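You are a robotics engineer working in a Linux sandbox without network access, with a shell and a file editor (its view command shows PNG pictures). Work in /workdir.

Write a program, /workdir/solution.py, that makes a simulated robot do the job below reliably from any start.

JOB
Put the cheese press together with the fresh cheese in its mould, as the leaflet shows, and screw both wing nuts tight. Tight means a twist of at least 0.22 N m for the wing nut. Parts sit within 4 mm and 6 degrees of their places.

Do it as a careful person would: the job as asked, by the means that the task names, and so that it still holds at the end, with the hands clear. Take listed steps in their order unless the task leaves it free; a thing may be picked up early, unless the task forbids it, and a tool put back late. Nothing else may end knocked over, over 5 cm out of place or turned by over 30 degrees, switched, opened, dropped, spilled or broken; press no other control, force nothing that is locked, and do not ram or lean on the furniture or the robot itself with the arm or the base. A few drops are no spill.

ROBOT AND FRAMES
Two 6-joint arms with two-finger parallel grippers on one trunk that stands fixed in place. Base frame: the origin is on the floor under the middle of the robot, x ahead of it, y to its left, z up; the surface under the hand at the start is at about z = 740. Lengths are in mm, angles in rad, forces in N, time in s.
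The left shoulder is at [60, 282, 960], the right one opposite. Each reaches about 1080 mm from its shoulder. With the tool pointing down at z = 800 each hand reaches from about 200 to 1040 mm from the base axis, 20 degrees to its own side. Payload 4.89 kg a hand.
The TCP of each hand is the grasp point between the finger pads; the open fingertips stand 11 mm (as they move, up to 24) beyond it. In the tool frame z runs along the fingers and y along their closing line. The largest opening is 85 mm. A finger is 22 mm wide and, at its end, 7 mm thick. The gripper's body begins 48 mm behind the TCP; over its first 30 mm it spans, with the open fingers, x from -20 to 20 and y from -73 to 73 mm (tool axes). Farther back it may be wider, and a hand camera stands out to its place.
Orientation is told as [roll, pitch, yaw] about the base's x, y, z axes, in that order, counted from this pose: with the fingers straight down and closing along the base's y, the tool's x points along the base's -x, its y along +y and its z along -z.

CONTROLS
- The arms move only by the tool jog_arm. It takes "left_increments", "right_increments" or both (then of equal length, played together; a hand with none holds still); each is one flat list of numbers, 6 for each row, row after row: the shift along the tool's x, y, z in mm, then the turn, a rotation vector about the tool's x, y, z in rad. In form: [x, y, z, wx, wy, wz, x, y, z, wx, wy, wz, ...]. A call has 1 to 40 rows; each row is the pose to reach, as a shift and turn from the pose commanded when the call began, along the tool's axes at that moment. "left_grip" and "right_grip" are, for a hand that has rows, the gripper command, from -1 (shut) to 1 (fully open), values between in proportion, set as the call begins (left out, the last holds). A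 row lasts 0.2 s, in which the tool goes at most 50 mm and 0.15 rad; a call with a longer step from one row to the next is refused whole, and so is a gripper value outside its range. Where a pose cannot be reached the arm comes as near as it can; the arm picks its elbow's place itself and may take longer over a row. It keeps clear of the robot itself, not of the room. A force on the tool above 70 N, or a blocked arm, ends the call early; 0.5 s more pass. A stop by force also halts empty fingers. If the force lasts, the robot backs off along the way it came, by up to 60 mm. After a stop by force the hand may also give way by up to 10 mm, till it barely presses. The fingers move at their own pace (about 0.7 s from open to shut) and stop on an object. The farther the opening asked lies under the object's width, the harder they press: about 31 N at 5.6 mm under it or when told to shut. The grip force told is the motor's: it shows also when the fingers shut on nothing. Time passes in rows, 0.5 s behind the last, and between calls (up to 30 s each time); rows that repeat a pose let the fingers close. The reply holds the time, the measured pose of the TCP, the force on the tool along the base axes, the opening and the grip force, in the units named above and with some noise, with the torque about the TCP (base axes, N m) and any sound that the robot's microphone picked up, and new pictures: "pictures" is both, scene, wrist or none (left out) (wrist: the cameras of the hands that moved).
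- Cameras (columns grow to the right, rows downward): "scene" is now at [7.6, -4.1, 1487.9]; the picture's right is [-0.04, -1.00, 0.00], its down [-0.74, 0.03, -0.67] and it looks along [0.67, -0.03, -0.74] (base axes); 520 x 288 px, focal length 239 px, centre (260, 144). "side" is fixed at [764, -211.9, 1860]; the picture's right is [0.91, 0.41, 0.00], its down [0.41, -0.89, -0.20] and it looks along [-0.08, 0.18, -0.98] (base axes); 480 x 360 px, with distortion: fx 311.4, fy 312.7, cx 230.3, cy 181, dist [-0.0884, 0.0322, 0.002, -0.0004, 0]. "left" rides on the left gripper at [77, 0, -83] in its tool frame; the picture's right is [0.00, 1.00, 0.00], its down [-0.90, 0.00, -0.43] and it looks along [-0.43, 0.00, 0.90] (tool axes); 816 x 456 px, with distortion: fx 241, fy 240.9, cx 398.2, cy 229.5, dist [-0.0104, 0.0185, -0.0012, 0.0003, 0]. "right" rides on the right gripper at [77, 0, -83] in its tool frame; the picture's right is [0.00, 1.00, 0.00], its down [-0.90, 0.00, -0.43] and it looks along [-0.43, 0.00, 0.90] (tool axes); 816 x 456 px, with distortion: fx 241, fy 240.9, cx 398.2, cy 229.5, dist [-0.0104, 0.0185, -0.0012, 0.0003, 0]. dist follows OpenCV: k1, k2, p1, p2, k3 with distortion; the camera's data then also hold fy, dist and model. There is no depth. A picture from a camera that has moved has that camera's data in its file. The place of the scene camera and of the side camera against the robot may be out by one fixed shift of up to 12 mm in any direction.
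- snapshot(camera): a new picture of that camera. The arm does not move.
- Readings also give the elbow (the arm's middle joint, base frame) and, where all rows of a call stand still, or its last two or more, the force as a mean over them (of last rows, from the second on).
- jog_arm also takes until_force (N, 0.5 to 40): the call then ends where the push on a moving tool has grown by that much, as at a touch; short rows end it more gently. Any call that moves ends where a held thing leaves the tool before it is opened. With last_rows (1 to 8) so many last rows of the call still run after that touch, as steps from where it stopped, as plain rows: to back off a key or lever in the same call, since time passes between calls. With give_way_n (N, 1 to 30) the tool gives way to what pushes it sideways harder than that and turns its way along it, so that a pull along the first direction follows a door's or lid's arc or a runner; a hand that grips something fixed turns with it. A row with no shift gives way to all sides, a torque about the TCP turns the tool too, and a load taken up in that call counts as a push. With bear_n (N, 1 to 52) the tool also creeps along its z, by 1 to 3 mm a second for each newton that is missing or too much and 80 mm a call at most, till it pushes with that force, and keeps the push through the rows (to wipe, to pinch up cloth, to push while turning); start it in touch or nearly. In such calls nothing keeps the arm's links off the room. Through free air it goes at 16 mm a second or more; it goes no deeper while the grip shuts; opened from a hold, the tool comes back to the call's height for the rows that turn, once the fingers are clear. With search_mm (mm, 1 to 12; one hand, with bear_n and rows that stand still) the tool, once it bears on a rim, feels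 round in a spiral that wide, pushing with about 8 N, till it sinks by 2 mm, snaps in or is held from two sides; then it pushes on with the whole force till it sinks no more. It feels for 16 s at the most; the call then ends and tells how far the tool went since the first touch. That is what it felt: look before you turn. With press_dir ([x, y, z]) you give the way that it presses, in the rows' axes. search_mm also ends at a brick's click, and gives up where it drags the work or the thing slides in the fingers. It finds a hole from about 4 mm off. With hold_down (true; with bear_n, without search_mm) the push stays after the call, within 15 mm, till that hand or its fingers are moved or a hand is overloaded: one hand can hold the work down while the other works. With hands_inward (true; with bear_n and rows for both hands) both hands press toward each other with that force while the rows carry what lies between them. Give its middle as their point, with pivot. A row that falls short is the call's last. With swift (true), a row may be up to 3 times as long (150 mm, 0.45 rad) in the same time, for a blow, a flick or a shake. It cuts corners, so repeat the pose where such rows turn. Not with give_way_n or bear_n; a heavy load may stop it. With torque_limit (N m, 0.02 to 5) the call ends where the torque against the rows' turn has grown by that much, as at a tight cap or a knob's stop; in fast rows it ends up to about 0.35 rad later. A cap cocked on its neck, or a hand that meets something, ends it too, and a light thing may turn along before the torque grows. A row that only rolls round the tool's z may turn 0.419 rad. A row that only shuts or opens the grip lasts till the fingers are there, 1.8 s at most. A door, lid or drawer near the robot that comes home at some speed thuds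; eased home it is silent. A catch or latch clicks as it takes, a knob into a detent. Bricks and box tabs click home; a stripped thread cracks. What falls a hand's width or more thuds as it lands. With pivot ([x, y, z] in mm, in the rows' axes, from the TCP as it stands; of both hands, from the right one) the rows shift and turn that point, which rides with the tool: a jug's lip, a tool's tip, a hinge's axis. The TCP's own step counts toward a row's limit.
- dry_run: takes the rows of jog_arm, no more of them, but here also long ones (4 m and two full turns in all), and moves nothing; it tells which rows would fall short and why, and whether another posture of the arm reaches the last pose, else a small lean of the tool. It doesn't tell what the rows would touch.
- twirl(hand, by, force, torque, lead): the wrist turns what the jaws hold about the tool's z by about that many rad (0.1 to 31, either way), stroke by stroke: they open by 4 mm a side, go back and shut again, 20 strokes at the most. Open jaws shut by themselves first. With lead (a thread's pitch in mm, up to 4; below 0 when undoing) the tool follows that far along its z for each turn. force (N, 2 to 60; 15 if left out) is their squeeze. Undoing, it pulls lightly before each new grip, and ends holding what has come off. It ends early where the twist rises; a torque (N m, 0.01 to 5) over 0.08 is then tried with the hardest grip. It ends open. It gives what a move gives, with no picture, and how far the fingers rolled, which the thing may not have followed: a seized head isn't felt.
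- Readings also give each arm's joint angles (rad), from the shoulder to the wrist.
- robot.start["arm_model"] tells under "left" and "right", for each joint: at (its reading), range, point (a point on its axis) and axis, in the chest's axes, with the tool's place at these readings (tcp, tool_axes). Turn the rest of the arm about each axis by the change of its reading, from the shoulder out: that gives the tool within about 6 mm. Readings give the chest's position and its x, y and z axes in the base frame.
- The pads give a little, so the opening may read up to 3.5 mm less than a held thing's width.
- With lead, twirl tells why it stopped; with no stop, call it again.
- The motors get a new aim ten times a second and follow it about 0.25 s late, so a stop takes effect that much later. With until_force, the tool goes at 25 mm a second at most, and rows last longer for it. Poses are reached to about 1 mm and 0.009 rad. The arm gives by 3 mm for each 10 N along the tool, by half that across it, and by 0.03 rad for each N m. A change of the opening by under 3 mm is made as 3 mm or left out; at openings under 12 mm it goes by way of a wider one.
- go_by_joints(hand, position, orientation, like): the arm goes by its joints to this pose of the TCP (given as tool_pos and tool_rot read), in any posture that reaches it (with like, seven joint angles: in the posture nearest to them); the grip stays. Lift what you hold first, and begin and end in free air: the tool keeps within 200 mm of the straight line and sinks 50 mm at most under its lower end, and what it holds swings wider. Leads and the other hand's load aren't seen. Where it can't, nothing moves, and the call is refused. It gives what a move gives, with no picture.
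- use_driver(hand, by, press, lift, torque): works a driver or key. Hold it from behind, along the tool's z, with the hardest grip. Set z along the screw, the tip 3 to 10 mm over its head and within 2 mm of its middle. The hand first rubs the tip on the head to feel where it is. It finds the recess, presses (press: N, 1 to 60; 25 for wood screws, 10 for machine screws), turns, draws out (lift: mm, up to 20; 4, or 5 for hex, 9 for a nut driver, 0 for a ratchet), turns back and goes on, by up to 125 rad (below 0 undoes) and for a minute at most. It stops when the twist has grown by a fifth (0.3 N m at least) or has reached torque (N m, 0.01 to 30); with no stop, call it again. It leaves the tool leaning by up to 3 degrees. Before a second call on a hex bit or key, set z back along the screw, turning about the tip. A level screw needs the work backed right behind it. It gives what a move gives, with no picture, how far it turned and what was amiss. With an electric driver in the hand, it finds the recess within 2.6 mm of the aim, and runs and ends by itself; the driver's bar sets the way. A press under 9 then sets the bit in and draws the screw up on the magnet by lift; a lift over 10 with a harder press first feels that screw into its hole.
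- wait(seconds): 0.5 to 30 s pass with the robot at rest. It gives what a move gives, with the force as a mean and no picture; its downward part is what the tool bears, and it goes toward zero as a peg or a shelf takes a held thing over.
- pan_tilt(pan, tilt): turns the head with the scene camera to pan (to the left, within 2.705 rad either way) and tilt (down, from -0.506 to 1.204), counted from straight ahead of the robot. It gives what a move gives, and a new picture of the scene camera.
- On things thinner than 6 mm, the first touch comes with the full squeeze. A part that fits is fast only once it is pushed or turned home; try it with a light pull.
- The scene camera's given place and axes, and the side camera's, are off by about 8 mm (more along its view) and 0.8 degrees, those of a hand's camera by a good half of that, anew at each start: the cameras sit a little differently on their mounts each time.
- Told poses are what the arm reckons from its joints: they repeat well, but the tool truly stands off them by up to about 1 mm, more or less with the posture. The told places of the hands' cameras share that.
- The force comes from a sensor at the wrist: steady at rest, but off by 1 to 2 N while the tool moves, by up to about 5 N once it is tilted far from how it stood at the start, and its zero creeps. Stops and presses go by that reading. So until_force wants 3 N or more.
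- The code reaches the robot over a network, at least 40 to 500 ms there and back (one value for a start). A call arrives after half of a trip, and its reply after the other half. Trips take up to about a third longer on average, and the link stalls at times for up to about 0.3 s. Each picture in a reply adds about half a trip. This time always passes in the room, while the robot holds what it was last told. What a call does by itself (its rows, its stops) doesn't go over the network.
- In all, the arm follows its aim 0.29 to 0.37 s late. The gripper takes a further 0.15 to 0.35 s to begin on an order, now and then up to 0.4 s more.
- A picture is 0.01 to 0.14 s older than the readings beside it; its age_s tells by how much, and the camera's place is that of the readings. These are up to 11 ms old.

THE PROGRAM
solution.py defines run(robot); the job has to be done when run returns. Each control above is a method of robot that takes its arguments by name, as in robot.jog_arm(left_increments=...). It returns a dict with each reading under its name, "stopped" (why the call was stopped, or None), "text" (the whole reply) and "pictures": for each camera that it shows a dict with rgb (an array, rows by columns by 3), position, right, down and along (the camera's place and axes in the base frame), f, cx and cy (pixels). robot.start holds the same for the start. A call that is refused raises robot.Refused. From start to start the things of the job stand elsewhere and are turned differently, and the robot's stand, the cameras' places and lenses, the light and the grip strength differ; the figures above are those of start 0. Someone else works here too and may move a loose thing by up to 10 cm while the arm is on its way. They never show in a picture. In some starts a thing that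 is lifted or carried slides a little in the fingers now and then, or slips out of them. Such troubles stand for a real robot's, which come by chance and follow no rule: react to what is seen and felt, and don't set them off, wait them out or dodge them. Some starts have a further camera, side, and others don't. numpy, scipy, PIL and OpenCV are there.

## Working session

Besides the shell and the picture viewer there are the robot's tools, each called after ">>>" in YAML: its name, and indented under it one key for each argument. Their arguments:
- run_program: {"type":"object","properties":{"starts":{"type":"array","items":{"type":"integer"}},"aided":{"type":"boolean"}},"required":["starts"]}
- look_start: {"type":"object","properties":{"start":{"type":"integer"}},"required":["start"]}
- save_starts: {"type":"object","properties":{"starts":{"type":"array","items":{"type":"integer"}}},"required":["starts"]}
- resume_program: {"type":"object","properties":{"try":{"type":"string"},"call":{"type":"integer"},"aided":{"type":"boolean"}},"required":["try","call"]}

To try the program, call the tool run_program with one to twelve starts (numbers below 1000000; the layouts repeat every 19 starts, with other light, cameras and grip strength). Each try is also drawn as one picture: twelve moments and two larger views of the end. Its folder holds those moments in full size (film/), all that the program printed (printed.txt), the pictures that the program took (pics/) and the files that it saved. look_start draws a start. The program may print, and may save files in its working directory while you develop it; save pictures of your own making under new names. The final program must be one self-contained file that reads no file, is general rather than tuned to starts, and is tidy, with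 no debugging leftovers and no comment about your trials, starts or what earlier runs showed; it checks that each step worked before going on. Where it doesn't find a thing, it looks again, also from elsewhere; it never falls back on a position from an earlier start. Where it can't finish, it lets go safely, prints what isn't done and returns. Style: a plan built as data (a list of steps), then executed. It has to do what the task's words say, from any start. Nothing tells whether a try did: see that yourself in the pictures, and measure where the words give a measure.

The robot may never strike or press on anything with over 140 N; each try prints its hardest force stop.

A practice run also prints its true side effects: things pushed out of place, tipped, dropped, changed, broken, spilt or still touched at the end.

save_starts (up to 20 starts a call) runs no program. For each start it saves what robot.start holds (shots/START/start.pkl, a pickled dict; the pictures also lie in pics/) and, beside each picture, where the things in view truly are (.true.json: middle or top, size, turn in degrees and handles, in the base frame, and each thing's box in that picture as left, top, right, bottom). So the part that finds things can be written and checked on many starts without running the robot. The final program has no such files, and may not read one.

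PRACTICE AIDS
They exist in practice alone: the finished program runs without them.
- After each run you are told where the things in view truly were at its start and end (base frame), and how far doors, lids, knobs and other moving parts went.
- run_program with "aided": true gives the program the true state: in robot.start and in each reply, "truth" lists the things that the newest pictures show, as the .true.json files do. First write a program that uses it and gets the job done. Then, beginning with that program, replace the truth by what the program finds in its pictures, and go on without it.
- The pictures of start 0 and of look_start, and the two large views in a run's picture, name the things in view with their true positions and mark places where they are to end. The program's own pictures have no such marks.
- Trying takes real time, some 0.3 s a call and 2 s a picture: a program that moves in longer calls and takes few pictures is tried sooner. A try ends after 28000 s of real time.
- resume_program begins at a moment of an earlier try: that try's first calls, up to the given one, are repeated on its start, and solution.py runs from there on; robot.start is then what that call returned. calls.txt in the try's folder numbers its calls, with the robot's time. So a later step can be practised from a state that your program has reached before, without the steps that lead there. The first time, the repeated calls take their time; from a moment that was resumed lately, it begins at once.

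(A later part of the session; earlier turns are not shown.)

```bash
cd /workdir && cat src/h_job.py
```

```text
# ---------------------------------------------------------------- the steps of the job

STACK = {TRAY: 0.045, STRAINER: 0.06, MOULD: 0.05, CHEESE: 0.17, FOLLOWER: 0.1, PUSHER: 0.09}  # and how far each may seem to lean
HALF_TURN = 3.14
RUN_DOWN = 9  # half turns from where the thread takes a nut to just over the collar
TIGHT = 0.32  # N m, with a margin over the 0.22 that are asked for


@dataclass(frozen=True)
class Step:
    text: str
    action: callable
    kind: Kind = None    # the part,
    guide: Kind = None   # what it is lined up with,
    height: float = 0.0  # and how far over the table its seat is
    entry: float = 0.0   # how far over its seat the part may first touch something
    rod: float = 0.0     # how far along the base the seat is
    fall: float = 0.0    # how far over its seat the fingers have to let it go

    def seat(self, world):
        guide = world.the(self.guide).pose
        return flat_pose(*guide((self.rod, 0, 0))[:2], world.the(BASE).pose.p[2] + self.height, guide.yaw)

    def goal(self, world):
        return self.seat(world).moved(UP * self.fall)

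    def part(self, world):
        """The part that has been put in this seat, if any."""
        seat = world.the(BASE).pose((self.rod, 0, self.height))
        return next((thing for thing in world.every(self.kind) if thing.fitted and np.linalg.norm(thing.pose.p - seat) < 40), None)

    @property
    def hover(self):
        """How far over its goal the part waits while the hand takes aim."""
        return self.entry - self.fall + 24


def draw_near(bench, step):
    """Slides the base a little, if a hand could not turn a nut on each rod where it stands, or only just."""
    world, base = bench.world, bench.world.the(BASE)
    grip, tool = next(ways_to_grip(NUT, False))
    press, balls = [thing for thing in world.things if thing.fitted], BASE.balls()

    def workable(pose, margin):
        def hand_for(spot):
            overs = np.array([stance_of(nut @ tool) for nut in alike(NUT, Pose(spot), True)])
            return any(np.isfinite(merits(hand, overs, grip.width + grip.spare, press, 7.0, sweep=PI)).any() for hand in bench.hands)
        return all(hand_for(pose((rod, 0, THREAD_TOP)) + margin * heading(side)) for side in (0, 1, -1, 2.5, -2.5) for rod in RODS)

    def free(goal):
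        end = move.pick + np.r_[(goal.p - base.pose.p)[:2], 0, 0, 0]
        return (gaps(goal(balls[:, :3]), balls[:, 3], world.blocks(press, table=False)).min() > 4
                and move.hand.clearance(end, move.grip.width, press, table=False)[0] > 7)

    move = best_move(bench.hands, base, base.pose, 7.0)
    shifts = [distance * heading(bearing) for distance in (14, 24, 33, 41) for bearing in np.arange(24) * PI / 12]
    goals = list(filter(free, map(bench.base_stood.moved, shifts))) if move else []
    for margin in (14, 6, 0):
        if workable(base.pose, margin):
            return
        for goal in itertools.islice((goal for goal in goals if workable(goal, margin)), 1):
            bench.slide(base, move, goal.p - base.pose.p, 25)
            bench.locate_press([move.hand.look()])
            if workable(base.pose, 0):
                return
            raise Trouble("the base has not followed the hand")
    raise Hopeless("a rod is out of reach")


def make_room(bench, thing):
    """Moves away the nearest loose part that may be in the way of the fingers. Returns whether it has."""
    loose = [other for other in bench.world.every(*GRIPS) if other is not thing and not other.fitted]
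    away = {other: gaps(thing.centre, 0, other.blocks(), 120) for other in loose}
    for other in sorted((other for other in loose if away[other] < 120), key=away.get):
        rest, yaws = other.kind.resting(PI / 2 * lies(other.pose)), np.arange(4 if lies(other.pose) else 1) * PI / 2
        spots = (spot for spot in free_spots(bench.hands, other) if np.linalg.norm(spot.p - thing.centre) > 120 + other.kind.radius)
        for spot, yaw in itertools.product(itertools.islice(spots, 4), yaws):
            move = best_move(bench.hands, other, spot @ flat_pose(0, 0, 0, yaw) @ rest, 2.0)
            if move:
                bench.take(other, move)
                bench.set_down(move.hand, move.goal, move.place)
                return True
    return False


def fetch(bench, step, **demands):
    """Gets a part into a hand that can bring it to its seat, by way of free spots where that is needed."""
    world, bench.step = bench.world, step
    for _ in range(6):
        goal = step.goal(world)
        loose = [thing for thing in world.every(step.kind) if not thing.fitted]
        loose.sort(key=lambda thing: (lies(thing.pose), np.linalg.norm(thing.centre - goal.p)))
        for thing, needed in itertools.product(loose, (7.0, 2.0)):
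            move = plan_move(bench.hands, thing, goal, needed, headroom=step.hover + 6, **demands)
            if move:
                bench.take(thing, move)
                if move.goal is goal:
                    return move
                bench.set_down(move.hand, move.goal, move.place)
                break
        else:
            if not any(make_room(bench, thing) for thing in loose):
                break
    raise Trouble(f"neither hand can bring the {step.kind.name} to its place")


def line_up(bench, step, move):
    """Looks at the seat and at the held part, and brings the part just over where it enters. Returns the stance to reach."""
    hand, world = move.hand, bench.world
    views = bench.approach(hand, raised(move.place, step.hover), (80, -80, 40, -40, 0, 130, -130), 2)
    base_seen, guide = bench.locate_press(views), world.the(step.guide)
    seen, qualities = bench.refit(guide, views, 3.0)
    if max(qualities, default=0) < STILL_THERE / 2 and not (base_seen and step.guide is ROD_ENDS):
        bench.lose(guide if base_seen else world.the(BASE), "can't be made out")
    world.place(guide, seen.pose)
    q = hand.near(stance_for(step.goal(world), step.kind, hand.hold, move.place))
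    for height in (8, 4):
        hand.go(raised(q, step.entry - step.fall + height), rest=2, step=10)
    return q


def insert(bench, step, move):
    """Lowers the held part into its seat. If it meets a rim, it is pressed a little, and then felt round for the way in."""
    hand, entry = move.hand, step.entry - step.fall
    leeway = np.clip(entry / 3, 4, 8)
    far_enough = entry - 30 if step.kind is BAR else leeway  # once it is well on both rods, the bar slides down by itself

    def level():  # with one end on top of a rod, the bar tilts in the fingers
        return step.kind is not BAR or hand.look().load.pose.lean < 0.04

    for _ in range(3):
        q = line_up(bench, step, move)
        short = bench.lower(hand, q, entry, not step.fall)
        if short > leeway and step.kind is not CHEESE:
            short = bench.lower(hand, q, entry, not step.fall, force=6)
        if short > far_enough and step.kind is not CHEESE:
            hand.jog([hand.aim] * 2, bear_n=5, search_mm=3.5, press_dir=[float(v) for v in -hand.aim.R[2]])
            if level():
                short = bench.lower(hand, vec(*hand.q[:2], *q[2:]), entry, not step.fall)
        if short < leeway or short < far_enough and level():
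            return
        part = tool_pose(hand.q) @ hand.hold
        upright = stance_for(flat_pose(*part.p, part.yaw), step.kind, hand.hold, hand.q)
        bench.lift(hand, raised(upright, 12), vec(*upright[:2], q[2] + entry + 20, *upright[3:]))
    raise Trouble(f"the {step.kind.name} won't go into its seat")


def confirm_cheese(bench, hand, cheese):
    """The mould's wall hides much of the cheese from the side, so this takes a look from above."""
    mould = bench.world.the(MOULD)
    views = [hand.look(), bench.look_down(hand, mould.pose(UP * MOULD.height))]
    bench.locate_press(views)
    mould.pose = bench.refit(mould, views, 3.0)[0].pose
    cheese.pose, quality = fit_cheese(mould, views[-1])
    if quality < SURE:
        bench.lose(cheese, "is not to be seen in the mould")


def confirm(bench, step, hand, thing):
    """Looks whether the part that was let go lies in its seat, and just where."""
    world, hover = bench.world, hand.q
    thing.pose, thing.fitted = flat_pose(*thing.pose.p[:2], step.seat(world).p[2], thing.pose.yaw), True
    hand.set_opening(FULL_OPENING)
    if step.kind is CHEESE:
        return confirm_cheese(bench, hand, thing)
    views = [hand.look()]
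    for q in bench.beside(hand, hover, (0, 100, -100, 50, -50, 180), 3):
        hand.go(hover, q, rest=1)
        views.append(hand.look())
        bench.locate_press(views)
        seen, qualities = bench.refit(thing, views, 3.0 if step.rod else 7.0, perched=step.kind in STACK)
        if sum(quality > STILL_THERE for quality in qualities) > 1:
            break
    if max(qualities, default=0) < STILL_THERE / 2:
        bench.lose(thing, "is not to be seen in its seat")
    foot = seen.centre - step.kind.middle
    if step.kind in STACK and (foot[2] > step.seat(world).p[2] + 3.5 or seen.pose.lean > STACK[step.kind]):
        thing.pose, thing.fitted = seen.pose, False
        raise Trouble(f"the {step.kind.name} has not gone home")
    thing.pose = flat_pose(*foot, seen.pose.yaw)


def centre(bench, step):
    """Slides a part of the stack till it stands over the middle of the base."""
    world, thing = bench.world, step.part(bench.world)
    for _ in range(4):
        middle = world.the(BASE).pose.p
        pushed = world.the(MOULD) if step.kind is CHEESE else thing  # the cheese is out of the fingers' reach
        offsets = (np.array([thing.pose.p, pushed.pose.p]) - middle) * (1, 1, 0)
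        move = best_move(bench.hands, pushed, pushed.pose, 2.0)
        if np.linalg.norm(offsets, axis=1).max() < 2.2 or np.linalg.norm(offsets.mean(0)) < 0.8 or not move:
            break
        bench.slide(pushed, move, -offsets.mean(0) - 0.5 * unit(offsets.mean(0)), 4)
        confirm(bench, step, move.hand, thing)


def fit_part(bench, step):
    if not step.part(bench.world):
        move = fetch(bench, step)
        hand, thing = move.hand, move.hand.thing
        insert(bench, step, move)
        bench.let_go(hand, max(step.hover, step.kind.height - move.grip.level + 25) + move.place[2] - hand.q[2])
        confirm(bench, step, hand, thing)
    if step.kind in STACK:
        centre(bench, step)


def take_new_grip(hand):
    """Lets go of a nut on its rod, turns back by half a turn and grips it again."""
    grip = GRIPS[NUT]
    hand.set_opening(grip.width + grip.spare)
    hand.roll(-HALF_TURN)
    if not hand.close(grip):
        raise Trouble(f"the wing nut was not between the fingers ({hand.width:.0f} mm)")


def turn_nut(hand, nut, by, pace, limit):
    """Turns the gripped nut on, down its thread. Returns whether the twist stopped it."""
    before = hand.measured
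    stopped = hand.roll(by, pace, PITCH * by / (2 * PI), torque_limit=float(limit))
    if stopped and "torque grew" not in stopped:
        raise Trouble(f"the hand was stopped while it turned the wing nut ({stopped})")
    turned = by + wrap(stance_of(before)[3] - stance_of(hand.measured)[3] - by)
    nut.pose = flat_pose(*nut.pose.p - UP * PITCH * turned / (2 * PI), nut.pose.yaw - turned)
    return bool(stopped)


def start_nut(bench, step):
    """Sets a nut on a rod, turns it till the thread holds it, and runs it down to just over the collar."""
    world = bench.world
    if step.part(world):
        return
    move = fetch(bench, step, sweep=PI)
    hand, nut = move.hand, move.hand.thing
    insert(bench, step, move)
    for _ in range(5):
        hand.roll(HALF_TURN, 0.2, bear_n=4)
        low = hand.measured.p[2]
        if hand.move(raised(hand.q, 6), step=0.8, until_force=3.5) and hand.measured.p[2] < low + 2.5:
            break
        hand.move(vec(*hand.q[:2], low, *hand.q[3:]), step=1.5, until_force=4)
        hand.thing = None
        take_new_grip(hand)
        hand.thing = nut
    else:
        raise Trouble("the thread does not take the wing nut")
    nut.pose, nut.fitted, hand.thing = flat_pose(*step.seat(world).p, (hand.measured @ hand.hold).yaw), True, None
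    world.things.append(nut)
    for _ in range(RUN_DOWN):
        take_new_grip(hand)
        if turn_nut(hand, nut, HALF_TURN, 0.25, 0.12):
            break
    hand.release(move.grip, 45)


def twist_home(bench, nut):
    """Turns a nut on slowly, by a few half turns at most. Returns whether it has taken the full twist."""
    move = best_move(bench.hands, nut, nut.pose, 2.0, sweep=PI)
    if not move:
        raise Trouble("neither hand can turn the wing nut")
    hand, last = move.hand, wound(move.hand.side, move.place)[3] - HALF_TURN
    bench.grip(nut, replace(move, pick=vec(*move.pick[:3], last + (move.pick[3] - last) % PI, 0)))
    zero = bench.robot.wait(seconds=0.5)[f"{hand.side}_torque"][2]
    tight, to_go = False, 3 * HALF_TURN
    while not tight and to_go > 0:
        if hand.q[3] < last + 0.03:
            take_new_grip(hand)
        by = np.clip(hand.q[3] - last, 0.15, 0.75)
        tight = turn_nut(hand, nut, by, 0.02, TIGHT - np.clip(hand.read("torque")[2] - zero, -0.1, 0.2))
        to_go -= by
    hand.release(move.grip, 45)
    return tight


def tighten(bench, step):
    """Turns the nuts by turns, so that the bar stays level, till both are tight and have stayed so."""
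    in_a_row = 0
    for nut in bench.world.every(NUT)[::-1] * 8:
        in_a_row = in_a_row + 1 if twist_home(bench, nut) else 0
        if in_a_row == 4:
            return
    raise Hopeless("the wing nuts do not come tight")


PLAN = [
    Step("look the table over", lambda bench, step: bench.survey()),
    Step("see that the base stands within reach", draw_near),
    Step("set the whey tray between the pins of the base", fit_part, TRAY, BASE, DECK, 10),
    Step("set the strainer into the tray", fit_part, STRAINER, TRAY, 35, 16),
    Step("stand the mould in the strainer", fit_part, MOULD, STRAINER, 40, 13),
    Step("put the cheese into the mould", fit_part, CHEESE, MOULD, 40, 64, fall=40),
    Step("lay the follower on the cheese", fit_part, FOLLOWER, MOULD, 82, 22),
    Step("set the pusher block over the follower's knob", fit_part, PUSHER, FOLLOWER, 92, 24),
    Step("slide the bar down both rods", fit_part, BAR, ROD_ENDS, 138, 99),
    *(Step("slide a spacer onto a rod", fit_part, SPACER, ROD_ENDS, 156, 81, rod, fall=18) for rod in RODS),
    *(Step("slide a spring onto a rod", fit_part, SPRING, ROD_ENDS, 170, 67, rod) for rod in RODS),
    *(Step("slide a collar onto a rod", fit_part, COLLAR, ROD_ENDS, 208, 29, rod) for rod in RODS),
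    *(Step("screw a wing nut down a rod", start_nut, NUT, ROD_ENDS, THREAD_TOP, ROD_TOP - THREAD_TOP, rod) for rod in RODS),
    Step("tighten both wing nuts", tighten),
]
LAST_STEP = Step("take the hands clear", lambda bench, step: bench.stand_clear())


def carry_out(bench, step, tries=8):
    """Does a step, and tries again after what went wrong has been put right. Returns whether it is done."""
    print(f"- {step.text}")
    before = PLAN[:PLAN.index(step)] if step in PLAN else []
    trouble = None
    for attempt in range(tries + 1):
        try:
            if trouble:
                bench.back_off(trouble)
            if isinstance(trouble, Hopeless) or attempt == tries:
                break
            bench.find_lost()
            undone = [earlier for earlier in before if earlier.kind and not earlier.part(bench.world)]
            for due in (*undone, step):
                due.action(bench, due)
            return True
        except (Trouble, bench.robot.Refused) as new:
            print(f"  trouble: {new}")
            trouble = new
    return False


def run(robot):
    bench = Bench(robot)
    to_do = list(PLAN)
    while to_do and carry_out(bench, to_do[0]):
        del to_do[0]
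    bench.world.lost.clear()
    if not carry_out(bench, LAST_STEP):
        to_do.append(LAST_STEP)
    if to_do:
        print("Not done: " + "; ".join(step.text for step in to_do) + ".")
    else:
        print("The press is put together and both wing nuts are tight.")
```

```bash
cd /workdir && cat src/c_parts.py && cat dev/s21.py && ls runs | tail -30
```

```text
# ---------------------------------------------------------------- the parts, each with its origin under its middle

class Solid:
    """A convex prism or cone stump: the outline `low` at the bottom and `high` at the top, anticlockwise."""

    def __init__(self, low, high, smooth=False):
        self.corners = np.vstack([low, high])
        next_low, next_high = np.roll(low, -1, 0), np.roll(high, -1, 0)
        sides = unit(np.cross(next_low - low, high - low))
        top = np.tile(unit(np.cross(high[1] - high[0], high[2] - high[1])), (len(low), 1))
        self.normals = np.vstack([sides, top[:1], -top[:1]])
        self.offsets = (self.normals * np.vstack([low, high[:1], low[:1]])).sum(1)
        self.starts, self.ends = np.vstack([low, high, low]), np.vstack([next_low, next_high, high])
        self.face_a, self.face_b = np.vstack([sides] * 3), np.vstack([-top, top, np.roll(sides, 1, 0)])
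        self.sharp = np.repeat([True, True, not smooth], len(low))

    def hides(self, points, eye):
        """Which of the points lie behind or inside this solid, seen from the eye."""
        depth = self.offsets - points @ self.normals.T - 0.3
        rate = (eye - points) @ self.normals.T
        cross = depth / np.where(np.abs(rate) < 1e-9, 1e-9, rate)
        return np.where(rate < 0, cross, 0).max(1, initial=0) < np.where(rate < 0, 1, cross).min(1, initial=1)


def circle(radius, z, x=0.0):
    angles = np.linspace(0, 2 * PI, int(np.clip(12 + radius, 16, 44)), endpoint=False)
    return np.stack([x + radius * np.cos(angles), radius * np.sin(angles), z + 0 * angles], -1)


def rectangle(half_x, half_y, z):
    return np.array([(half_x, -half_y, z), (half_x, half_y, z), (-half_x, half_y, z), (-half_x, -half_y, z)], float)


def rounded_square(half, corner, z):
    return np.array([(half - corner) * math.sqrt(2) * heading(PI / 4 + k * PI / 2) + corner * heading((k + s) * PI / 2) + UP * z
                     for k in range(4) for s in (0, 1 / 3, 2 / 3, 1)])


def cylinder(radius, z0, z1, x=0.0, top_radius=None):
    low = circle(radius, z0)
    high = low * ((top_radius or radius) / radius) * (1, 1, 0) + UP * z1
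    return Solid(low + (x, 0, 0), high + (x, 0, 0), smooth=True)


def slab(half_x, half_y, z0, z1):
    return Solid(rectangle(half_x, half_y, z0), rectangle(half_x, half_y, z1))


def wing(side):
    outline = np.array([(0, 8, 1), (0, 8, 14), (0, 12, 24), (0, 19.5, 24), (0, 21.5, 22), (0, 21.5, 8.3)])
    return Solid(*((outline + (x, 0, 0)) * (side, side, 1) for x in (2, -2)))


@dataclass(eq=False)
class Kind:
    name: str
    half: tuple          # half length, half width
    height: float
    colour: tuple        # its red and blue hue (see View.hues), their spreads, its least and most light
    symmetry: float = 0  # the turn about its axis after which it looks the same; 0 for round things
    solids: list = None
    marks: list = ()     # closed outlines on its upper faces, such as holes
    blocks: list = None  # the room it takes up
    bore: float = 0      # the radius of an opening that one can look into

    def __post_init__(self):
        (a, b), h = self.half, self.height
        self.solids = self.solids or [slab(a, b, 0, h) if self.symmetry else cylinder(a, 0, h)]
        self.blocks = self.blocks or [box((-a, a), (-b, b), (0, h)) if self.symmetry else drum(a, (0, h))]
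        self.middle = UP * h / 2
        self.radius = math.hypot(a, b) if self.symmetry else a
        self.extent = max(np.linalg.norm(solid.corners - self.middle, axis=1).max() for solid in self.solids)

    def hides(self, points, eye):
        hidden = np.any([solid.hides(points, eye) for solid in self.solids], 0)
        if self.bore and eye[2] > self.height:
            at_top = points + (eye - points) * (self.height - points[:, 2:]) / np.maximum(eye[2] - points[:, 2:], 1)
            hidden &= np.maximum(np.hypot(*points.T[:2]), np.hypot(*at_top.T[:2]) + 1) > self.bore
        return hidden

    def resting(self, pitch, under=0.0):
        """Its pose when it rests pitched by so much, its middle over the origin."""
        R = turn((0, pitch, 0))
        low = min(((solid.corners - self.middle) @ R[2]).min() for solid in self.solids) if pitch else -self.height / 2
        return Pose(UP * (under - low) - R @ self.middle, R)

    def balls(self):
        """Balls (x, y, z, radius) round the part, for carrying it clear of other things."""
        (a, b), h = self.half, self.height
        r = min(a, b, h / 2, 12)
        spread = [np.linspace(-(s - r), s - r, math.ceil(2 * (s - r) / r) + 1) for s in (a, b, h / 2)]
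        points = np.array(list(itertools.product(*spread)))
        if not self.symmetry:
            points[:, :2] *= np.minimum(1, (a - r + 1e-6) / (np.hypot(*points.T[:2]) + 1e-6))[:, None]
        return np.c_[points + self.middle, np.full(len(points), r * 1.2)]


DECK = 31.0  # the height of the base's top
RODS, ROD_TOP = (-85.0, 85.0), 237.0
THREAD_TOP, PITCH = 222.0, 1.25  # over the thread the rods end in a plain tip

WOOD = (0.32, -0.49, 0.13, 0.2, 4.2, 5.3)
WHITE = (0.0, 0.0, 0.08, 0.08, 4.2, 6.0)
STEEL = (-0.01, 0.04, 0.09, 0.1, 4.0, 6.0)

BASE = Kind("press base", (110, 75), 28, WOOD, PI, blocks=[box((-110, 110), (-75, 75), (0, 39))])
SHAFTS = Kind("rods", (89, 4), ROD_TOP, STEEL, PI, solids=[cylinder(5.5, 28, 214, x) for x in RODS],
              blocks=[drum(4, (0, ROD_TOP), x) for x in RODS])
ROD_ENDS = replace(SHAFTS, name="rod ends", solids=[cylinder(4, 208, ROD_TOP - 0.5, x) for x in RODS])
TRAY = Kind("whey tray", (55.5, 55.5), 20, STEEL, PI / 2,  # its walls mirror what is round them, so only its rim counts
            solids=[Solid(*(rounded_square(54.8, 9, z) for z in (18.2, 18.8)), smooth=True)], bore=52)
STRAINER = Kind("strainer", (38.5, 38.5), 18, (0.22, -1.05, 0.16, 0.4, 4.0, 5.5),
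                solids=[cylinder(38.4, 0, 17.3)], marks=[circle(34.6, 17.3)])
MOULD = Kind("mould", (34, 34), 64, (0.0, 0.0, 0.1, 0.12, 3.0, 6.0),
             solids=[cylinder(34, 0, 63.3)], marks=[circle(30.8, 63.3)], bore=30.8)
CHEESE = Kind("cheese", (28.5, 28.5), 42, (0.025, -0.09, 0.07, 0.09, 4.5, 6.0), solids=[cylinder(28, 0, 41)])
FOLLOWER = Kind("follower", (30, 30), 34, (-0.53, -0.36, 0.22, 0.24, 3.7, 5.2),
                solids=[cylinder(29.8, 0, 9.5), cylinder(8.8, 9.5, 33)], blocks=[drum(30, (0, 10)), drum(9, (0, 34))])
PUSHER = Kind("pusher block", (20, 20), 46, (0.31, -0.16, 0.17, 0.17, 3.0, 4.4),
              solids=[cylinder(19.8, 0, 45.7)], marks=[circle(9.6, 45.7)])
BAR = Kind("bar", (105, 18), 18, WOOD, PI, solids=[slab(104.8, 17.8, 0, 17)], marks=[circle(4.7, 17.5, x) for x in RODS])
SPACER = Kind("spacer", (13, 13), 14, WHITE, solids=[cylinder(13.1, 0, 13.5)], marks=[circle(4.5, 13.5)])
SPRING = Kind("spring", (9.5, 9.5), 38, (0.01, 0.0, 0.13, 0.17, 3.6, 6.0), solids=[cylinder(9.2, 0, 36.5)], marks=[circle(6.7, 36.5)])
COLLAR = Kind("collar", (13, 13), 8, (0.22, -0.8, 0.15, 0.28, 3.8, 5.2),
              solids=[cylinder(12, 0, 7, top_radius=13.1)], marks=[circle(4.5, 7)])
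NUT = Kind("wing nut", (9.5, 21.5), 24, (0.95, -0.02, 0.42, 0.22, 3.0, 4.8), PI,
           solids=[cylinder(9.3, 0, 14.5), wing(1), wing(-1)])
BOARD = Kind("board", (42.5, 42.5), 10, (0.24, -0.38, 0.13, 0.2, 4.4, 5.5), PI / 2)


@dataclass(eq=False)
class Thing:
    kind: Kind
    pose: Pose
    fitted: bool = False  # put in its place in the press

    @property
    def centre(self):
        return self.pose(self.kind.middle)

    def blocks(self):
        return [block.at(self.pose) for block in self.kind.blocks]

    def overlaps(self, other):
        balls = self.kind.balls()
        return gaps(self.pose(balls[:, :3]), 0.3 * balls[:, 3], other.blocks()).min() < 0

    def may_hide(self, other, eye):
        a, b = self.centre - eye, other.centre - eye
        spans = sum(math.atan2(t.kind.extent, np.linalg.norm(v)) for t, v in ((self, a), (other, b)))
        return unit(a) @ unit(b) > math.cos(1.3 * spans)


def blocks_of(things):
    return [block for thing in things for block in thing.blocks()]


# ---------------------------------------------------------------- the work place, counted from the middle of the mat

TABLE_Z = 740.0
MAT_HALF, TABLE_HALF = vec(196.5, 490.5), vec(228.5, 522.5)
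MAT_COLOUR, FRAME_COLOUR = vec(62, 73, 97), vec(163, 122, 71)
MAT = Kind("mat", MAT_HALF, 0, (-0.17, 0.27, 0.13, 0.13, 3.7, 4.8), PI, solids=[slab(*MAT_HALF, -0.1, 0)])
SHEET = Pose(vec(0, 0, 0), turn((0, rad(30.5), 0))) @ Pose(vec(1, 0, 154.5))
LEAFLET = Kind("leaflet", (80, 213.5), 266, (0.02, -0.03, 0.1, 0.1, 4.4, 6.0), 2 * PI,
               solids=[Solid(*(SHEET(rectangle(1, 213.5, z)) for z in (-154.5, 154.5)))],
               blocks=[Block(SHEET, vec(1, 213.5, 154.5))] + [box((0.6 * z, 200), (-214, 214), (0, z)) for z in (15, 65, 125, 220)])
TOP = box((-229, 229), (-523, 523), (-60, 0))
ROOM = [box((238, 500), (-800, 1200), (-740, 1500)),      # back wall
        box((-1500, 500), (-800, -535), (-740, 1500)),    # side wall with the door
        drum(28, (208, 264), -330, -520),                 # door knob
        box((-600, 229), (535, 1200), (-60, 0)),          # the next table
        box((-450, 229), (590, 1200), (0, 110)),          # what lies on it
        box((-20, 229), (680, 1200), (0, 280))]           # its leaflet
UNSEEN = box((-229, 229), (-523, 523), (0, 275))          # nothing on the table stands higher
ON_THE_RODS = box((-105, 105), (-18, 18), (0, 255))       # from the base: where a bar that is lost may hang


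@dataclass
class World:
    """What is known of the table and the things on it."""
    table: Pose = None
    things: list = field(default_factory=list)
    surveyed: bool = False
    lost: list = field(default_factory=list)  # things that were not where they should be, and have to be looked for

    def blocks(self, without=(), table=True):
        blocks = [block.at(self.table) for block in ROOM + table * ([TOP] if self.surveyed else [TOP, UNSEEN])]
        if any(thing.kind is BAR for thing in self.lost):
            blocks += [ON_THE_RODS.at(base.pose) for base in self.every(BASE)]
        return blocks + blocks_of(self.besides(*without))

    def every(self, *kinds):
        return [thing for thing in self.things if thing.kind in kinds]

    def besides(self, *things):
        return [thing for thing in self.things if thing not in things]

    def the(self, kind):
        return self.every(kind)[0]

    def under(self, pose, kind):
        """What a part with this pose stands on or in, and the fingers may therefore come near to."""
        centre = pose(kind.middle)
        fixed = [thing for thing in self.besides(*self.every(SHAFTS, ROD_ENDS)) if thing.fitted or thing.kind is BOARD]
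        return [thing for thing in fixed for block in thing.blocks()[:1] if thing.pose.p[2] < centre[2]
                and block.distance(vec(*centre[:2], block.pose.p[2])) < 0.6 * min(kind.half)]

    def place(self, thing, pose):
        """Gives the thing a new pose; the base takes along all that has been fitted to it."""
        if thing.kind is BASE:
            change = flat_pose(*pose.p, pose.yaw) @ flat_pose(*thing.pose.p, thing.pose.yaw).inv
            for part in self.things:
                part.pose = change @ part.pose if part.fitted else part.pose
        else:
            thing.pose = pose
import pickle,sys,numpy as np
for name in sys.argv[1:]:
    D=pickle.load(open(f'/workdir/runs/{name}/looks.pkl','rb')); last=None; cur={}
    print(name)
    for l in D['looks']:
        for t in l['truth']: cur[t['name']]=np.array(t['centre'])
        b=cur.get('cheese press base')
        if b is None: continue
        row=tuple((k[-6:],tuple((cur[k]-b)[:2].astype(int).tolist())) for k in ('whey tray','mould strainer','cheese mould','fresh cheese','press follower') if k in cur and np.linalg.norm((cur[k]-b)[:2])<8 and cur[k][2]<845)
        if row!=last and len(row)>=3: print(' ',l['n'],' '.join(f'{k}{v}' for k,v in row)); last=row
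034_start203
035_start202
036_start202
037_start201
037_start202
037_start204
037_start221
038_start227
038_start228
038_start229
038_start231
038_start232
038_start233
038_start234
038_start235
038_start236
038_start240
039_start202
040_start300
040_start301
040_start302
040_start303
040_start304
040_start305
040_start306
040_start307
040_start308
040_start309
040_start310
040_start311
```

```bash
cd /workdir && cat src/g_bench.py
```

```text
# ---------------------------------------------------------------- looking round and handling parts

INVENTORY = ((BASE, 1), (TRAY, 1), (MOULD, 1), (CHEESE, 1), (BAR, 1), (BOARD, 1), (STRAINER, 1), (FOLLOWER, 1),
             (PUSHER, 1), (NUT, 2), (SPACER, 2), (SPRING, 2), (COLLAR, 2))
SURVEY = ((20, 370, 1060, 0, 0.2), (-40, 230, 1060, 90, 0), (-40, 230, 1060, 0, 0), (-40, 230, 1060, -90, 0),
          (-40, 230, 1060, -160, 0), (-60, 200, 1100, -30, 0.45), (60, 20, 1060, 0, 0.2))  # of the left hand, on the table
SEARCH_SPOTS = ((-120, -400), (-120, -200), (-110, 0), (-110, 200), (-110, 400), (110, 20), (110, 210), (110, 400))
HEAVY = 8.0  # no part weighs this much, but the base does


class Bench:
    """Both hands, and what they know of the table."""

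    def __init__(self, robot):
        self.robot, self.world = robot, World()
        self.hands = left, right = [Hand(robot, side, self.world) for side in HANDS]
        left.other, right.other = right, left
        self.base_stood = None
        self.step = None  # the one whose part is in work, and may fall into its seat

    # looking

    def survey(self):
        """Looks the table over with both hands' cameras and finds all that is on it."""
        world = self.world
        world.things, world.surveyed, world.lost = [], False, []
        world.table = self.sight_table()
        for hand in self.hands:
            hand.go(vec(*hand.q[:2], max(hand.q[2], 1060), *hand.q[3:]))
        views = []
        for hand in self.hands:
            hand.other.park()
            own = []
            for x, y, z, yaw, tilt in SURVEY:
                places = [world.table((x - pull / 2, (y + pull * np.sign(235 - y)) * hand.outward, 0)) for pull in (0, 40, 80, 120)]
                stances = np.array([(*place[:2], z, rad(yaw) * hand.outward, tilt) for place in places])
                for q in stances[hand.clearance(stances) > 12][:1]:
                    hand.travel(q)
                    own.append(hand.look())
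            hand.camera.balance(own, world.table)
            hand.camera.calibrate(own)
            views += own
        world.table = fit_table(views, world.table)
        world.things.append(find_leaflet(views, world.table)[0])
        for kind, count in INVENTORY:
            for thing, quality in (detect(kind, views, world, count) + [(Thing(kind, world.table), 0)] * count)[:count]:
                if kind is BASE:
                    self.base_stood = (thing if quality > SURE else self.hunt(BASE, thing.centre)).pose
                    world.things += [Thing(part, self.base_stood, fitted=True) for part in (BASE, SHAFTS, ROD_ENDS)]
                    world.surveyed = True
                elif quality > SURE:
                    world.things.append(thing)
                elif kind is not BOARD:
                    world.lost.append(thing)

    def sight_table(self):
        views = [View(picture) for picture in self.robot.start["pictures"].values()]
        for pan in (0.0, 0.5, -0.5, 0.0):
            table = find_table(views)
            if table:
                return table
            views.append(View(self.robot.pan_tilt(pan=pan, tilt=0.8)["pictures"]["scene"]))
        raise Hopeless("the table is not in view")

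    def look_round(self, point, count=3):
        """Views of a spot on the table from several sides, by the hand that gets there best."""
        stances = np.array([(*(point + heading(yaw) * ahead)[:2], TABLE_Z + height, yaw, 0) for yaw in np.arange(12) * PI / 6
                            for ahead in (-10, -100) for height in (170, 240, 320)])
        clear = [hand.clearance(stances, FULL_OPENING) > 12 for hand in self.hands]
        hand, usable = max(zip(self.hands, clear), key=lambda pair: pair[1].sum() + 8 * (pair[0].q[2] < 1120))
        hand.other.park()
        eyes = stances[:, :3] + tool_axes(*stances[:, 3:].T) @ hand.camera.mount.p
        views = []
        while len(views) < count and usable.any():
            apart = np.min([np.linalg.norm(eyes - view.pose.p, axis=1) for view in views] + [np.full(len(eyes), 130.0)], 0)
            merit = apart - 0.5 * np.linalg.norm(eyes - point, axis=1) - 4 * np.abs(wrap(stances[:, 3] - hand.q[3]))
            best = np.where(usable, merit, -np.inf).argmax()
            usable[best] = False
            hand.travel(stances[best], TABLE_Z + 150)
            if hand.opening < FULL_OPENING:
                hand.set_opening(FULL_OPENING)
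            views.append(hand.look())
        return views

    def look_down(self, hand, point):
        """A view from straight over the point, from as near as the hand gets."""
        stances = np.array([(*(point - tool_axes(yaw, 0) @ hand.camera.mount.p)[:2], point[2] + height, yaw, 0)
                            for height in range(45, 190, 20) for yaw in np.arange(12) * PI / 6])
        cost = stances[:, 2] + 12 * np.abs(wrap(stances[:, 3] - hand.q[3]))
        for q in stances[np.argsort(cost)][hand.clearance(stances[np.argsort(cost)]) > 12][:1]:
            hand.travel(q)
        return hand.look()

    def look_for(self, kind, spot):
        """A thing of this kind that lies round the spot and is not known yet, and its match; or None and 0."""
        world, spot = self.world, vec(*spot[:2], TABLE_Z)
        views = self.look_round(spot)
        known = World(world.table, [thing for thing in world.things if not (thing.fitted and kind is BASE)])
        finds = detect(kind, views, known, near=spot) if views else []
        if self.step and self.step.kind is kind and not self.step.part(world):
            seated, quality = settle(Thing(kind, self.step.seat(world), fitted=kind is not NUT), views, world.things, 4.0)
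            finds.append((seated, 0.8 * quality))
        found, quality = max(finds, key=lambda pair: pair[1], default=(None, 0.0))
        if quality <= STILL_THERE:
            return None, 0.0
        self.check_neighbours(found, views)
        return found, quality

    def check_neighbours(self, found, views):
        """A part that has fallen may have knocked others about."""
        world = self.world
        for thing in [thing for thing in world.things if thing.kind in GRIPS and not thing.fitted]:
            others = World(world.table, [*world.besides(thing), found])
            if np.linalg.norm(thing.centre - found.centre) < 150 and match(thing, views, others.things) is not None:
                fits = [settle(thing, views, others.things, 4.0)]
                if fits[0][1] < SURE:
                    fits = detect(thing.kind, views, others, near=thing.centre)
                thing.pose = next((seen.pose for seen, quality in fits if quality > SURE), thing.pose)

    def hunt(self, kind, near):
        """Looks for a thing round where it was last, and from there on over the whole table."""
        spots = [self.world.table((x, y, 0)) for x, y in SEARCH_SPOTS]
        finds = []
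        for spot in [near, *sorted(spots, key=lambda spot: np.linalg.norm(spot - near))]:
            finds.append(self.look_for(kind, spot))
            if finds[-1][1] > SURE:
                break
        found, _ = max(finds, key=lambda pair: pair[1])
        if not found:
            raise Hopeless(f"the {kind.name} is nowhere to be seen")
        return found

    def find_lost(self):
        world = self.world
        while world.lost:
            thing = world.lost[0]
            if thing.kind is BASE:
                world.surveyed = False
                seen = self.hunt(BASE, thing.centre).pose
                world.place(thing, flat_pose(*seen.p, thing.pose.yaw + wrap(seen.yaw - thing.pose.yaw, PI)))
                world.surveyed = True
            elif thing.fitted:  # it was felt into its seat, so it is there unless it shows up elsewhere
                stray, quality = self.look_for(thing.kind, thing.centre)
                if quality > SURE and np.linalg.norm(stray.centre - thing.centre) > 8:
                    world.things = world.besides(thing) + [stray]
            else:
                world.things.append(self.hunt(thing.kind, thing.centre))
            del world.lost[0]

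    def lose(self, thing, why):
        """Gives up on the present try; the thing then has to be looked for."""
        if not thing.fitted:
            self.world.things = self.world.besides(thing)
        self.world.lost.append(thing)
        raise Trouble(f"the {thing.kind.name} {why}")

    def beside(self, hand, hover, bearings, count):
        """Up to `count` stances to look from, a little over and to the side of `hover`, with a clear way to it."""
        load = hand.thing and (hand.thing, hand.hold)
        needed = np.minimum(8, hand.clearance(hover, load=load)[0] + np.linspace(13, -1, 8))
        places = [hover + vec(*heading(hover[3] + rad(bearing))[:2] * 65, 22, 0, 0) for bearing in bearings]
        places = [q for q in places if (hand.clearance(np.linspace(q, hover, 8), load=load) > needed).all()]
        return places[:count] or [hover]

    def approach(self, hand, hover, bearings=(0, 60, -60, 100, -100, 180), count=1):
        """Brings the hand to `hover`; returns views from beside it and from there."""
        first, *more = self.beside(hand, hover, bearings, count)
        hand.travel(first)
        views = [hand.look()]
        for way in [(hover, q) for q in more] + [(hover,)]:
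            hand.go(*map(hand.near, way), rest=1, step=24)
            views.append(hand.look())
        return views

    def refit(self, thing, views, reach=5.0, perched=False):
        """Fits a known thing to new views. Returns it as seen, and its match in each view that can show it."""
        others = self.world.besides(thing, *self.world.every(ROD_ENDS))
        if thing.kind is ROD_ENDS:  # they can only put right a small shift of what the base tells
            seen = refine(replace(thing, pose=self.world.the(BASE).pose), views, vec(1, 1, 1, 0, 0, 0), others=others)
        else:
            seen, _ = settle(thing, views, others, reach, perched)
        return seen, [quality for quality in (match(seen, [view], others) for view in views) if quality is not None]

    def locate_press(self, views):
        """Brings the place of the base up to date. Returns whether it was seen."""
        base = self.world.the(BASE)
        for reach in (4.0, 14.0):
            seen, qualities = self.refit(base, views, reach)
            if max(qualities, default=0) > 0.55:
                break
        if max(qualities, default=0) > STILL_THERE:
            self.world.place(base, seen.pose)
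        return max(qualities, default=0) > STILL_THERE

    # handling

    def grip(self, thing, move):
        """Looks at the thing closely and closes the fingers on it."""
        hand, kind, grip = move.hand, thing.kind, move.grip
        hand.other.park()
        top = max(thing.pose(solid.corners)[:, 2].max() for solid in kind.solids)
        rise = top + 30 - tool_pose(move.pick)(UP * fingertip(grip.width))[2]
        hand.set_opening(grip.width + grip.spare)
        views = self.approach(hand, raised(move.pick, rise))
        if thing.fitted:
            self.locate_press(views)
        seen, qualities = self.refit(thing, views, 9.0 if lies(thing.pose) else 5.0, perched=0.05 < thing.pose.lean < 1.45)
        if max(qualities, default=0) < STILL_THERE or qualities[-1] < STILL_THERE / 2 and not thing.fitted:
            self.lose(thing, "is no longer where it was seen")
        self.world.place(thing, seen.pose)
        picks = [hand.near(stance_of(pose @ move.tool)) for pose in alike(kind, thing.pose)]
        pick = min(picks, key=lambda q: abs(q[3] - hand.q[3]))
        if np.abs((pick - hand.near(move.pick)) * (1, 1, 1, 40, 40)).max() > 12:
            raise Trouble(f"the {kind.name} lies otherwise than it seemed")
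        hand.go(raised(pick, rise - 12), rest=1)
        if hand.move(pick, step=5, rest=1, until_force=6):
            self.lose(thing, "is not free to be gripped")
        if not hand.close(grip):
            self.lose(thing, f"was not between the fingers ({hand.width:.0f} mm)")
        if kind not in (BASE, NUT):  # the fingers have squared it up
            thing.pose = tool_pose(pick) @ move.tool.inv

    def take(self, thing, move):
        hand, kind = move.hand, thing.kind
        self.grip(thing, move)
        hold = hand.measured.inv @ thing.pose
        hand.gripped = hand.hold = hold.moved(vec(0, move.tool.inv(kind.middle)[1] - hold(kind.middle)[1], 0))
        hand.thing, hand.grip, self.world.things = thing, move.grip, self.world.besides(thing)
        rise, thing.fitted = kind.height + 15 if thing.fitted else 30, False
        self.lift(hand, raised(hand.q, 12), raised(hand.q, rise))
        if move.grip.gentle:
            hand.look()

    def lift(self, hand, *stances):
        """Raises the held part in stages. If it is stuck in the press, it is put back and let go, not dragged on."""
        start, thing = hand.q, hand.thing
        for q in stances:
            hand.go(q, step=5 if q is stances[0] else 10, rest=2)
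            if hand.read("force")[2] < -HEAVY:
                hand.move(start, step=3, rest=1)
                self.let_go(hand, 20)
                self.world.lost += self.world.every(BASE)
                self.lose(thing, "is stuck")

    def slide(self, thing, move, shift, force):
        """Pushes a thing along on what it stands on."""
        hand = move.hand
        self.grip(thing, move)
        before = hand.measured.p
        hand.move(hand.q + np.r_[shift[:2], 0, 0, 0], step=np.clip(np.linalg.norm(shift) / 8, 0.6, 3), rest=2, until_force=force)
        self.world.place(thing, thing.pose.moved((hand.measured.p - before) * (1, 1, 0)))
        hand.release(move.grip, 45)

    def lower(self, hand, q, entry, touch=True, force=4):
        """Feels the held part down to the stance q; it may meet a rim `entry` mm higher. Returns how far it fell short."""
        heights = np.r_[np.arange(entry + 3, entry - 4, -1.2), np.arange(entry - 4, 4, -4.0), np.arange(4, -4, -1.2)]
        heights = np.unique(np.r_[heights, 0])[::-1]
        heights = heights[(heights < hand.q[2] - q[2]) & ((heights >= 0) | touch)]
        if len(heights):
            hand.move(*(raised(q, height) for height in heights), until_force=force)
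        return hand.measured.p[2] - q[2]

    def let_go(self, hand, rise):
        thing = hand.thing
        thing.pose = hand.measured @ hand.hold
        hand.thing = None
        self.world.things.append(thing)
        hand.release(hand.grip, rise)

    def set_down(self, hand, goal, planned):
        """Puts the held part on a free spot of the table."""
        thing = hand.thing
        hand.travel(raised(planned, 30))
        hand.look()
        q = hand.near(stance_for(goal, thing.kind, hand.hold, planned))
        hand.go(raised(q, 10), rest=1, step=10)
        self.lower(hand, q, 7)
        self.let_go(hand, thing.kind.height + 25)
        if not lies(goal):
            thing.pose = flat_pose(*thing.pose.p[:2], goal.p[2], thing.pose.yaw)

    def put_aside(self, hand):
        """Sets down whatever the hand holds, as it holds it, near where it was taken."""
        thing, grip = hand.thing, hand.grip
        for spot in free_spots([hand], thing):
            yaws = np.resize(np.arange(0, 2 * PI - 0.1, PI if thing.kind is BAR else PI / 6), 12)
            goals = [spot @ flat_pose(0, 0, 0, yaw) @ thing.kind.resting(pitch) for pitch in (0, PI / 2, -PI / 2) for yaw in yaws]
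            tools = [goal @ hand.hold.inv for goal in goals]
            stances = np.array([stance_of(tool) for tool in tools])
            merit = merits(hand, stances, grip.width + grip.slack, ()) - 100 * np.abs([tool.R[2, 1] for tool in tools])
            merit[:12] += 20
            if merit.max() > -50:
                return self.set_down(hand, goals[merit.argmax()], stances[merit.argmax()])
        raise Trouble(f"no room to put the {thing.kind.name} down")

    def back_off(self, trouble):
        """Brings the hands, empty, into free air after a step went wrong."""
        if isinstance(trouble, Bumped):
            self.world.lost[:0] = [base for base in self.world.every(BASE) if base not in self.world.lost]
        for hand in self.hands if self.world.table else ():
            if hand.thing and isinstance(trouble, Dropped):
                self.world.lost.append(Thing(hand.thing.kind, hand.measured @ hand.hold))
                hand.thing = None
            if not hand.thing and hand.opening < hand.width - 0.5:
                hand.set_opening(hand.width + 12)
            load = hand.thing and (hand.thing, hand.hold)
            ups = np.array([raised(hand.q, rise) for rise in range(0, 200, 15)])
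            room = hand.clearance(ups, load=load).clip(max=15) - 5 * (np.arange(len(ups)) < 2)
            if hand.q[2] < TABLE_Z + 310 and room.argmax() and hand.thing:
                self.lift(hand, ups[1], ups[room.argmax()])
            elif hand.q[2] < TABLE_Z + 310 and room.argmax():
                hand.go(ups[room.argmax()], step=12)
            if hand.thing:
                self.put_aside(hand)

    def stand_clear(self):
        for hand in sorted(self.hands, key=lambda hand: hand.q[2]) if self.world.table else ():
            hand.park()
```

```bash
cd /workdir && cat src/d_w_fit.py && grep -n "def fit_cheese" -A32 src/d_x_find.py
```

```text
# ---------------------------------------------------------------- fitting a part's shape to pictures

def sample(image, pixels):
    """The image's values at these pixels; 0 outside it."""
    flat = np.asarray(pixels, np.float32).reshape(-1, 2)
    padded = np.resize(flat, (len(flat) // 1000 + 1, 1000, 2))
    values = cv2.remap(image, padded, None, cv2.INTER_LINEAR).reshape(-1, *image.shape[2:])
    return values[:len(flat)].reshape(*pixels.shape[:-1], *image.shape[2:])


def likeness(kind, hues):
    """From 0 to 1: how well these hues (see View.hues) suit the kind's colour."""
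    red, blue, red_spread, blue_spread, darkest, brightest = kind.colour
    light = np.minimum(hues[..., 2] - darkest, brightest - hues[..., 2])
    off = ((hues[..., 0] - red) / red_spread) ** 2 + ((hues[..., 1] - blue) / blue_spread) ** 2
    return (1 / (1 + off * off) * (light / 0.25 + 1).clip(0, 1)).astype(np.float32)


class Outline:
    """Points along the edges of a thing that a view should show, with the way across each edge in the picture."""

    def __init__(self, thing, view, others=(), spacing=2.5):
        kind, pose = thing.kind, thing.pose
        self.view, self.image, eye = view, view.gaps_closed if kind is SPRING else view, pose.inv(view.pose.p)
        edges = [(m, np.roll(m, -1, 0), np.zeros(len(m))) for m in kind.marks if eye[2] > m[0, 2]]
        for solid in kind.solids:
            a, b = (((eye - solid.starts) * face).sum(1) > 0 for face in (solid.face_a, solid.face_b))
            shown = (a != b) | (a & solid.sharp)
            outward = np.sign(np.cross(solid.starts - eye, solid.ends - eye) @ (eye - solid.corners.mean(0)))
            edges.append((solid.starts[shown], solid.ends[shown], (outward * (a != b))[shown]))
        starts, ends, outward = (np.concatenate(column) for column in zip(*edges))
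        lengths = np.linalg.norm(np.cross(unit(starts - eye), unit(ends - eye)), axis=1) * view.focal[0] + 1e-6
        along = np.interp(np.arange(spacing / 2, lengths.sum(), spacing), np.r_[0, lengths.cumsum()], np.arange(len(lengths) + 1))
        edge = along.astype(int)
        points = starts[edge] + (ends - starts)[edge] * (along - edge)[:, None]
        shown = ~np.any([solid.hides(points, eye) for solid in kind.solids], 0)
        self.expected = int(shown.sum())
        pixels = view.project(pose(points))
        shown &= sample(view.unhidden, pixels) > 0
        for other in (*others, view.load):
            if other and other.may_hide(thing, view.pose.p):
                shown[shown] = ~other.kind.hides(other.pose.inv(pose(points[shown])), other.pose.inv(view.pose.p))
        edge, self.points, self.pixels = edge[shown], pose(points[shown]), pixels[shown]
        way = unit(view.project(self.points + unit(ends - starts)[edge] @ pose.R.T) - self.pixels)
        self.rim = outward[edge] != 0
        if len(kind.solids) > 1:  # where one piece stands before another, the edge is not part of the rim
            beyond = points[shown] + 60 * unit(points[shown] - eye)
            self.rim &= ~np.any([solid.hides(beyond, eye) for solid in kind.solids], 0)
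        self.across = way[:, ::-1] * (1, -1) * np.where(outward[edge] < 0, 1, -1)[:, None]

    def shifts(self, frame):
        """How far the pixels move for each mm along and each rad about the frame's axes: (points, 2, 6)."""
        steps = [axis for axis in frame.R.T] + [np.cross(axis, self.points - frame.p) for axis in frame.R.T]
        return np.stack([(self.view.project(self.points + 0.01 * step) - self.pixels) * 100 for step in steps], -1)

    def contrast(self, pixels):
        """The colour gradient across the edges, and along them, at pixels of shape (..., points, 2)."""
        xx, xy, yy = np.moveaxis(sample(self.image.slopes, pixels), -1, 0)
        x, y = self.across.T
        across = (x * x * xx + 2 * x * y * xy + y * y * yy).clip(0)
        return np.sqrt(across), np.sqrt((xx + yy - across).clip(0))

    def evidence(self, kind, pixels):
        """For each point how much it looks like an edge, and how well the colours inside and outside of it suit."""
        across, along = self.contrast(pixels)
        inside, outside = (likeness(kind, sample(self.image.hues, pixels + self.across * d)) for d in (-2.0, 2.5))
        return (across - along) / (across + along + 3), np.where(self.rim, inside, 0), np.where(self.rim, outside, 0)


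def nudged(pose, frame, step):
    """The pose after a shift along and a turn about the frame's axes."""
    return frame @ Pose(step[:3], turn(step[3:])) @ frame.inv @ pose


def outlines(thing, views, others, spacing=2.5):
    found = (Outline(thing, view, others, spacing) for view in views)
    return [outline for outline in found if len(outline.points) >= max(8, 0.2 * outline.expected)]


def search(thing, views, reach, axes=np.eye(3), others=()):
    """The thing at the best of a grid of poses, out to `reach` (3 shifts along and 3 turns about the axes)."""
    frame = Pose(thing.centre, axes)
    lines = outlines(thing, views, others, max(3.0, min(thing.kind.half) / 5))
    if not lines:
        return thing
    shifts = [line.shifts(frame) for line in lines]
    pixels_moved = np.sqrt((np.concatenate(shifts) ** 2).sum(1).mean(0)) * reach
    cell = max(1.3, (np.prod(2 * pixels_moved[pixels_moved > 1]) / 1500) ** (1 / max(1, (pixels_moved > 1).sum())))
    grid = np.array(list(itertools.product(*(np.linspace(-r, r, 2 * int(n) + 1) if n >= 1 else [0.0]
                                             for r, n in zip(reach, pixels_moved / cell + 0.5)))))
    score = 0
    for line, shift in zip(lines, shifts):
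        edge, inside, outside = line.evidence(thing.kind, line.pixels + np.einsum("pij,gj->gpi", shift, grid))
        score += (edge + 0.5 * (inside - outside)).sum(1)
    return replace(thing, pose=nudged(thing.pose, frame, grid[np.argmax(score)]))


def refine(thing, views, doubt, axes=np.eye(3), others=(), prior=None):
    """The thing with its edges drawn onto those of the pictures; `doubt` is how far off its prior pose may be."""
    free, prior = np.flatnonzero(doubt), prior or thing.pose
    for width in (3.0, 2.0, 1.5, 1.5):
        frame = Pose(thing.centre, axes)
        rows, misses, weights = [], [], []
        for line in outlines(thing, views, others):
            offsets = np.arange(-width - 0.5, width + 0.51, 0.5)
            strength = line.contrast(line.pixels + offsets[:, None, None] * line.across)[0]
            peaks = (strength[1:-1] >= strength[:-2]) & (strength[1:-1] > strength[2:])
            best = (peaks * strength[1:-1] / (1 + (offsets[1:-1, None] / width) ** 2)).argmax(0) + 1
            a, b, c = (np.take_along_axis(strength, best[None] + k, 0)[0] for k in (-1, 0, 1))
            misses.append(offsets[best] + (0.25 * (c - a) / np.maximum(2 * b - a - c, 1e-6)).clip(-0.25, 0.25))
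            weights.append(peaks.any(0) * b * b / (b * b + 25) / (1 + len(b) / 60))
            rows.append(np.einsum("pi,pij->pj", line.across, line.shifts(frame))[:, free])
        if not rows:
            break
        rows, misses, weights = (np.concatenate(x) for x in (rows, misses, weights))
        back = np.r_[prior(thing.kind.middle) - frame.p, rotvec(prior.R @ thing.pose.R.T)].reshape(2, 3) @ axes
        pull, step = np.diag(np.asarray(doubt, float)[free] ** -2), np.zeros(6)
        for _ in range(5):
            w = weights / (1 + ((misses - rows @ step[free]) / (0.35 * width)) ** 2)
            step[free] = np.linalg.solve((rows.T * w) @ rows + pull, (rows.T * w) @ misses + pull @ back.ravel()[free])
        thing = replace(thing, pose=nudged(thing.pose, frame, step))
    return thing


def match(thing, views, others=()):
    """From 0 to about 1: how well the pictures bear the thing out. None if they can't show it."""
    lines = outlines(thing, views, others)
    if not lines:
        return None
    edge, inside, outside = (np.concatenate(x) for x in zip(*(line.evidence(thing.kind, line.pixels) for line in lines)))
    rim = np.concatenate([line.rim for line in lines])
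    if rim.sum() < 5:
        return None
    in_shade = thing.kind is CHEESE and thing.fitted
    return max(0.0, edge[rim].mean()) * math.sqrt(0.5 if in_shade else max(0.0, (inside - outside / 2)[rim].mean())) / 0.7
75:def fit_cheese(mould, view):
76-    """Where in the mould a view from above shows the cheese, lighter than the gap round it; and how well it matches."""
77-    feet = mould.pose.p + plan_grid(vec(4, 4), 0.4).reshape(-1, 1, 3)
78-    inside, outside = (sample(view.hues[..., 2], view.project(feet + circle(27.5, 41) * (share, share, 1))) for share in (0.92, 1))
79-    scores = np.tanh((inside - outside) / 0.15).mean(1)
80-    return Pose(feet[scores.argmax(), 0]), scores.max()
81-
82-
83-def colour_map(kind, views, table, known, frame, half, cell):
84-    """From -1 to 1 for each cell of a level plane: whether it has the kind's colour, where nothing known explains it."""
85-    total = weight = 0
86-    for view in views:
87-        ground = MAT_HALF - 2 if kind in (BASE, BAR, BOARD) else TABLE_HALF + 5
88-        usable = np.zeros_like(view.unhidden)
89-        for y in np.arange(-0.9, 1, 0.2):
90-            view.fill(usable, table(rectangle(ground[0], ground[1] / 10, 0) + (0, y * ground[1], 0)), 1)
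91-        for thing in known:
92-            for solid in thing.kind.solids:
93-                view.fill(usable, thing.pose(solid.corners), 0)
94-        usable = cv2.erode(usable & view.unhidden, np.ones((3, 3), np.uint8)).astype(np.float32)
95-        seen = view.plan_view(cv2.merge([usable * (2 * likeness(kind, view.hues) - 1), usable]), frame, half, cell)
96-        xs, ys = ((np.arange(n) - n // 2) * cell - eye for n, eye in zip(seen.shape[:2], frame.inv(view.pose.p)))
97-        nearness = (500.0 ** 2 / (xs[:, None] ** 2 + ys ** 2 + frame.inv(view.pose.p)[2] ** 2)) ** 2
98-        total, weight = total + seen[..., 0] * nearness, weight + seen[..., 1] * nearness
99-    return (total / (weight + 0.15)).astype(np.float32)
100-
101-
102-def footprint(kind, pose, cell):
103-    """A filter that answers to the kind's outline, seen from above, amid other colours."""
104-    size = int((kind.radius + kind.height / 2 + 14) / cell)
105-    inside = np.zeros((2 * size + 1,) * 2, np.uint8)
106-    for solid in kind.solids:
107-        cv2.fillConvexPoly(inside, cv2.convexHull(np.round(pose(solid.corners)[:, 1::-1] / cell + size).astype(np.int32)), 1)
```

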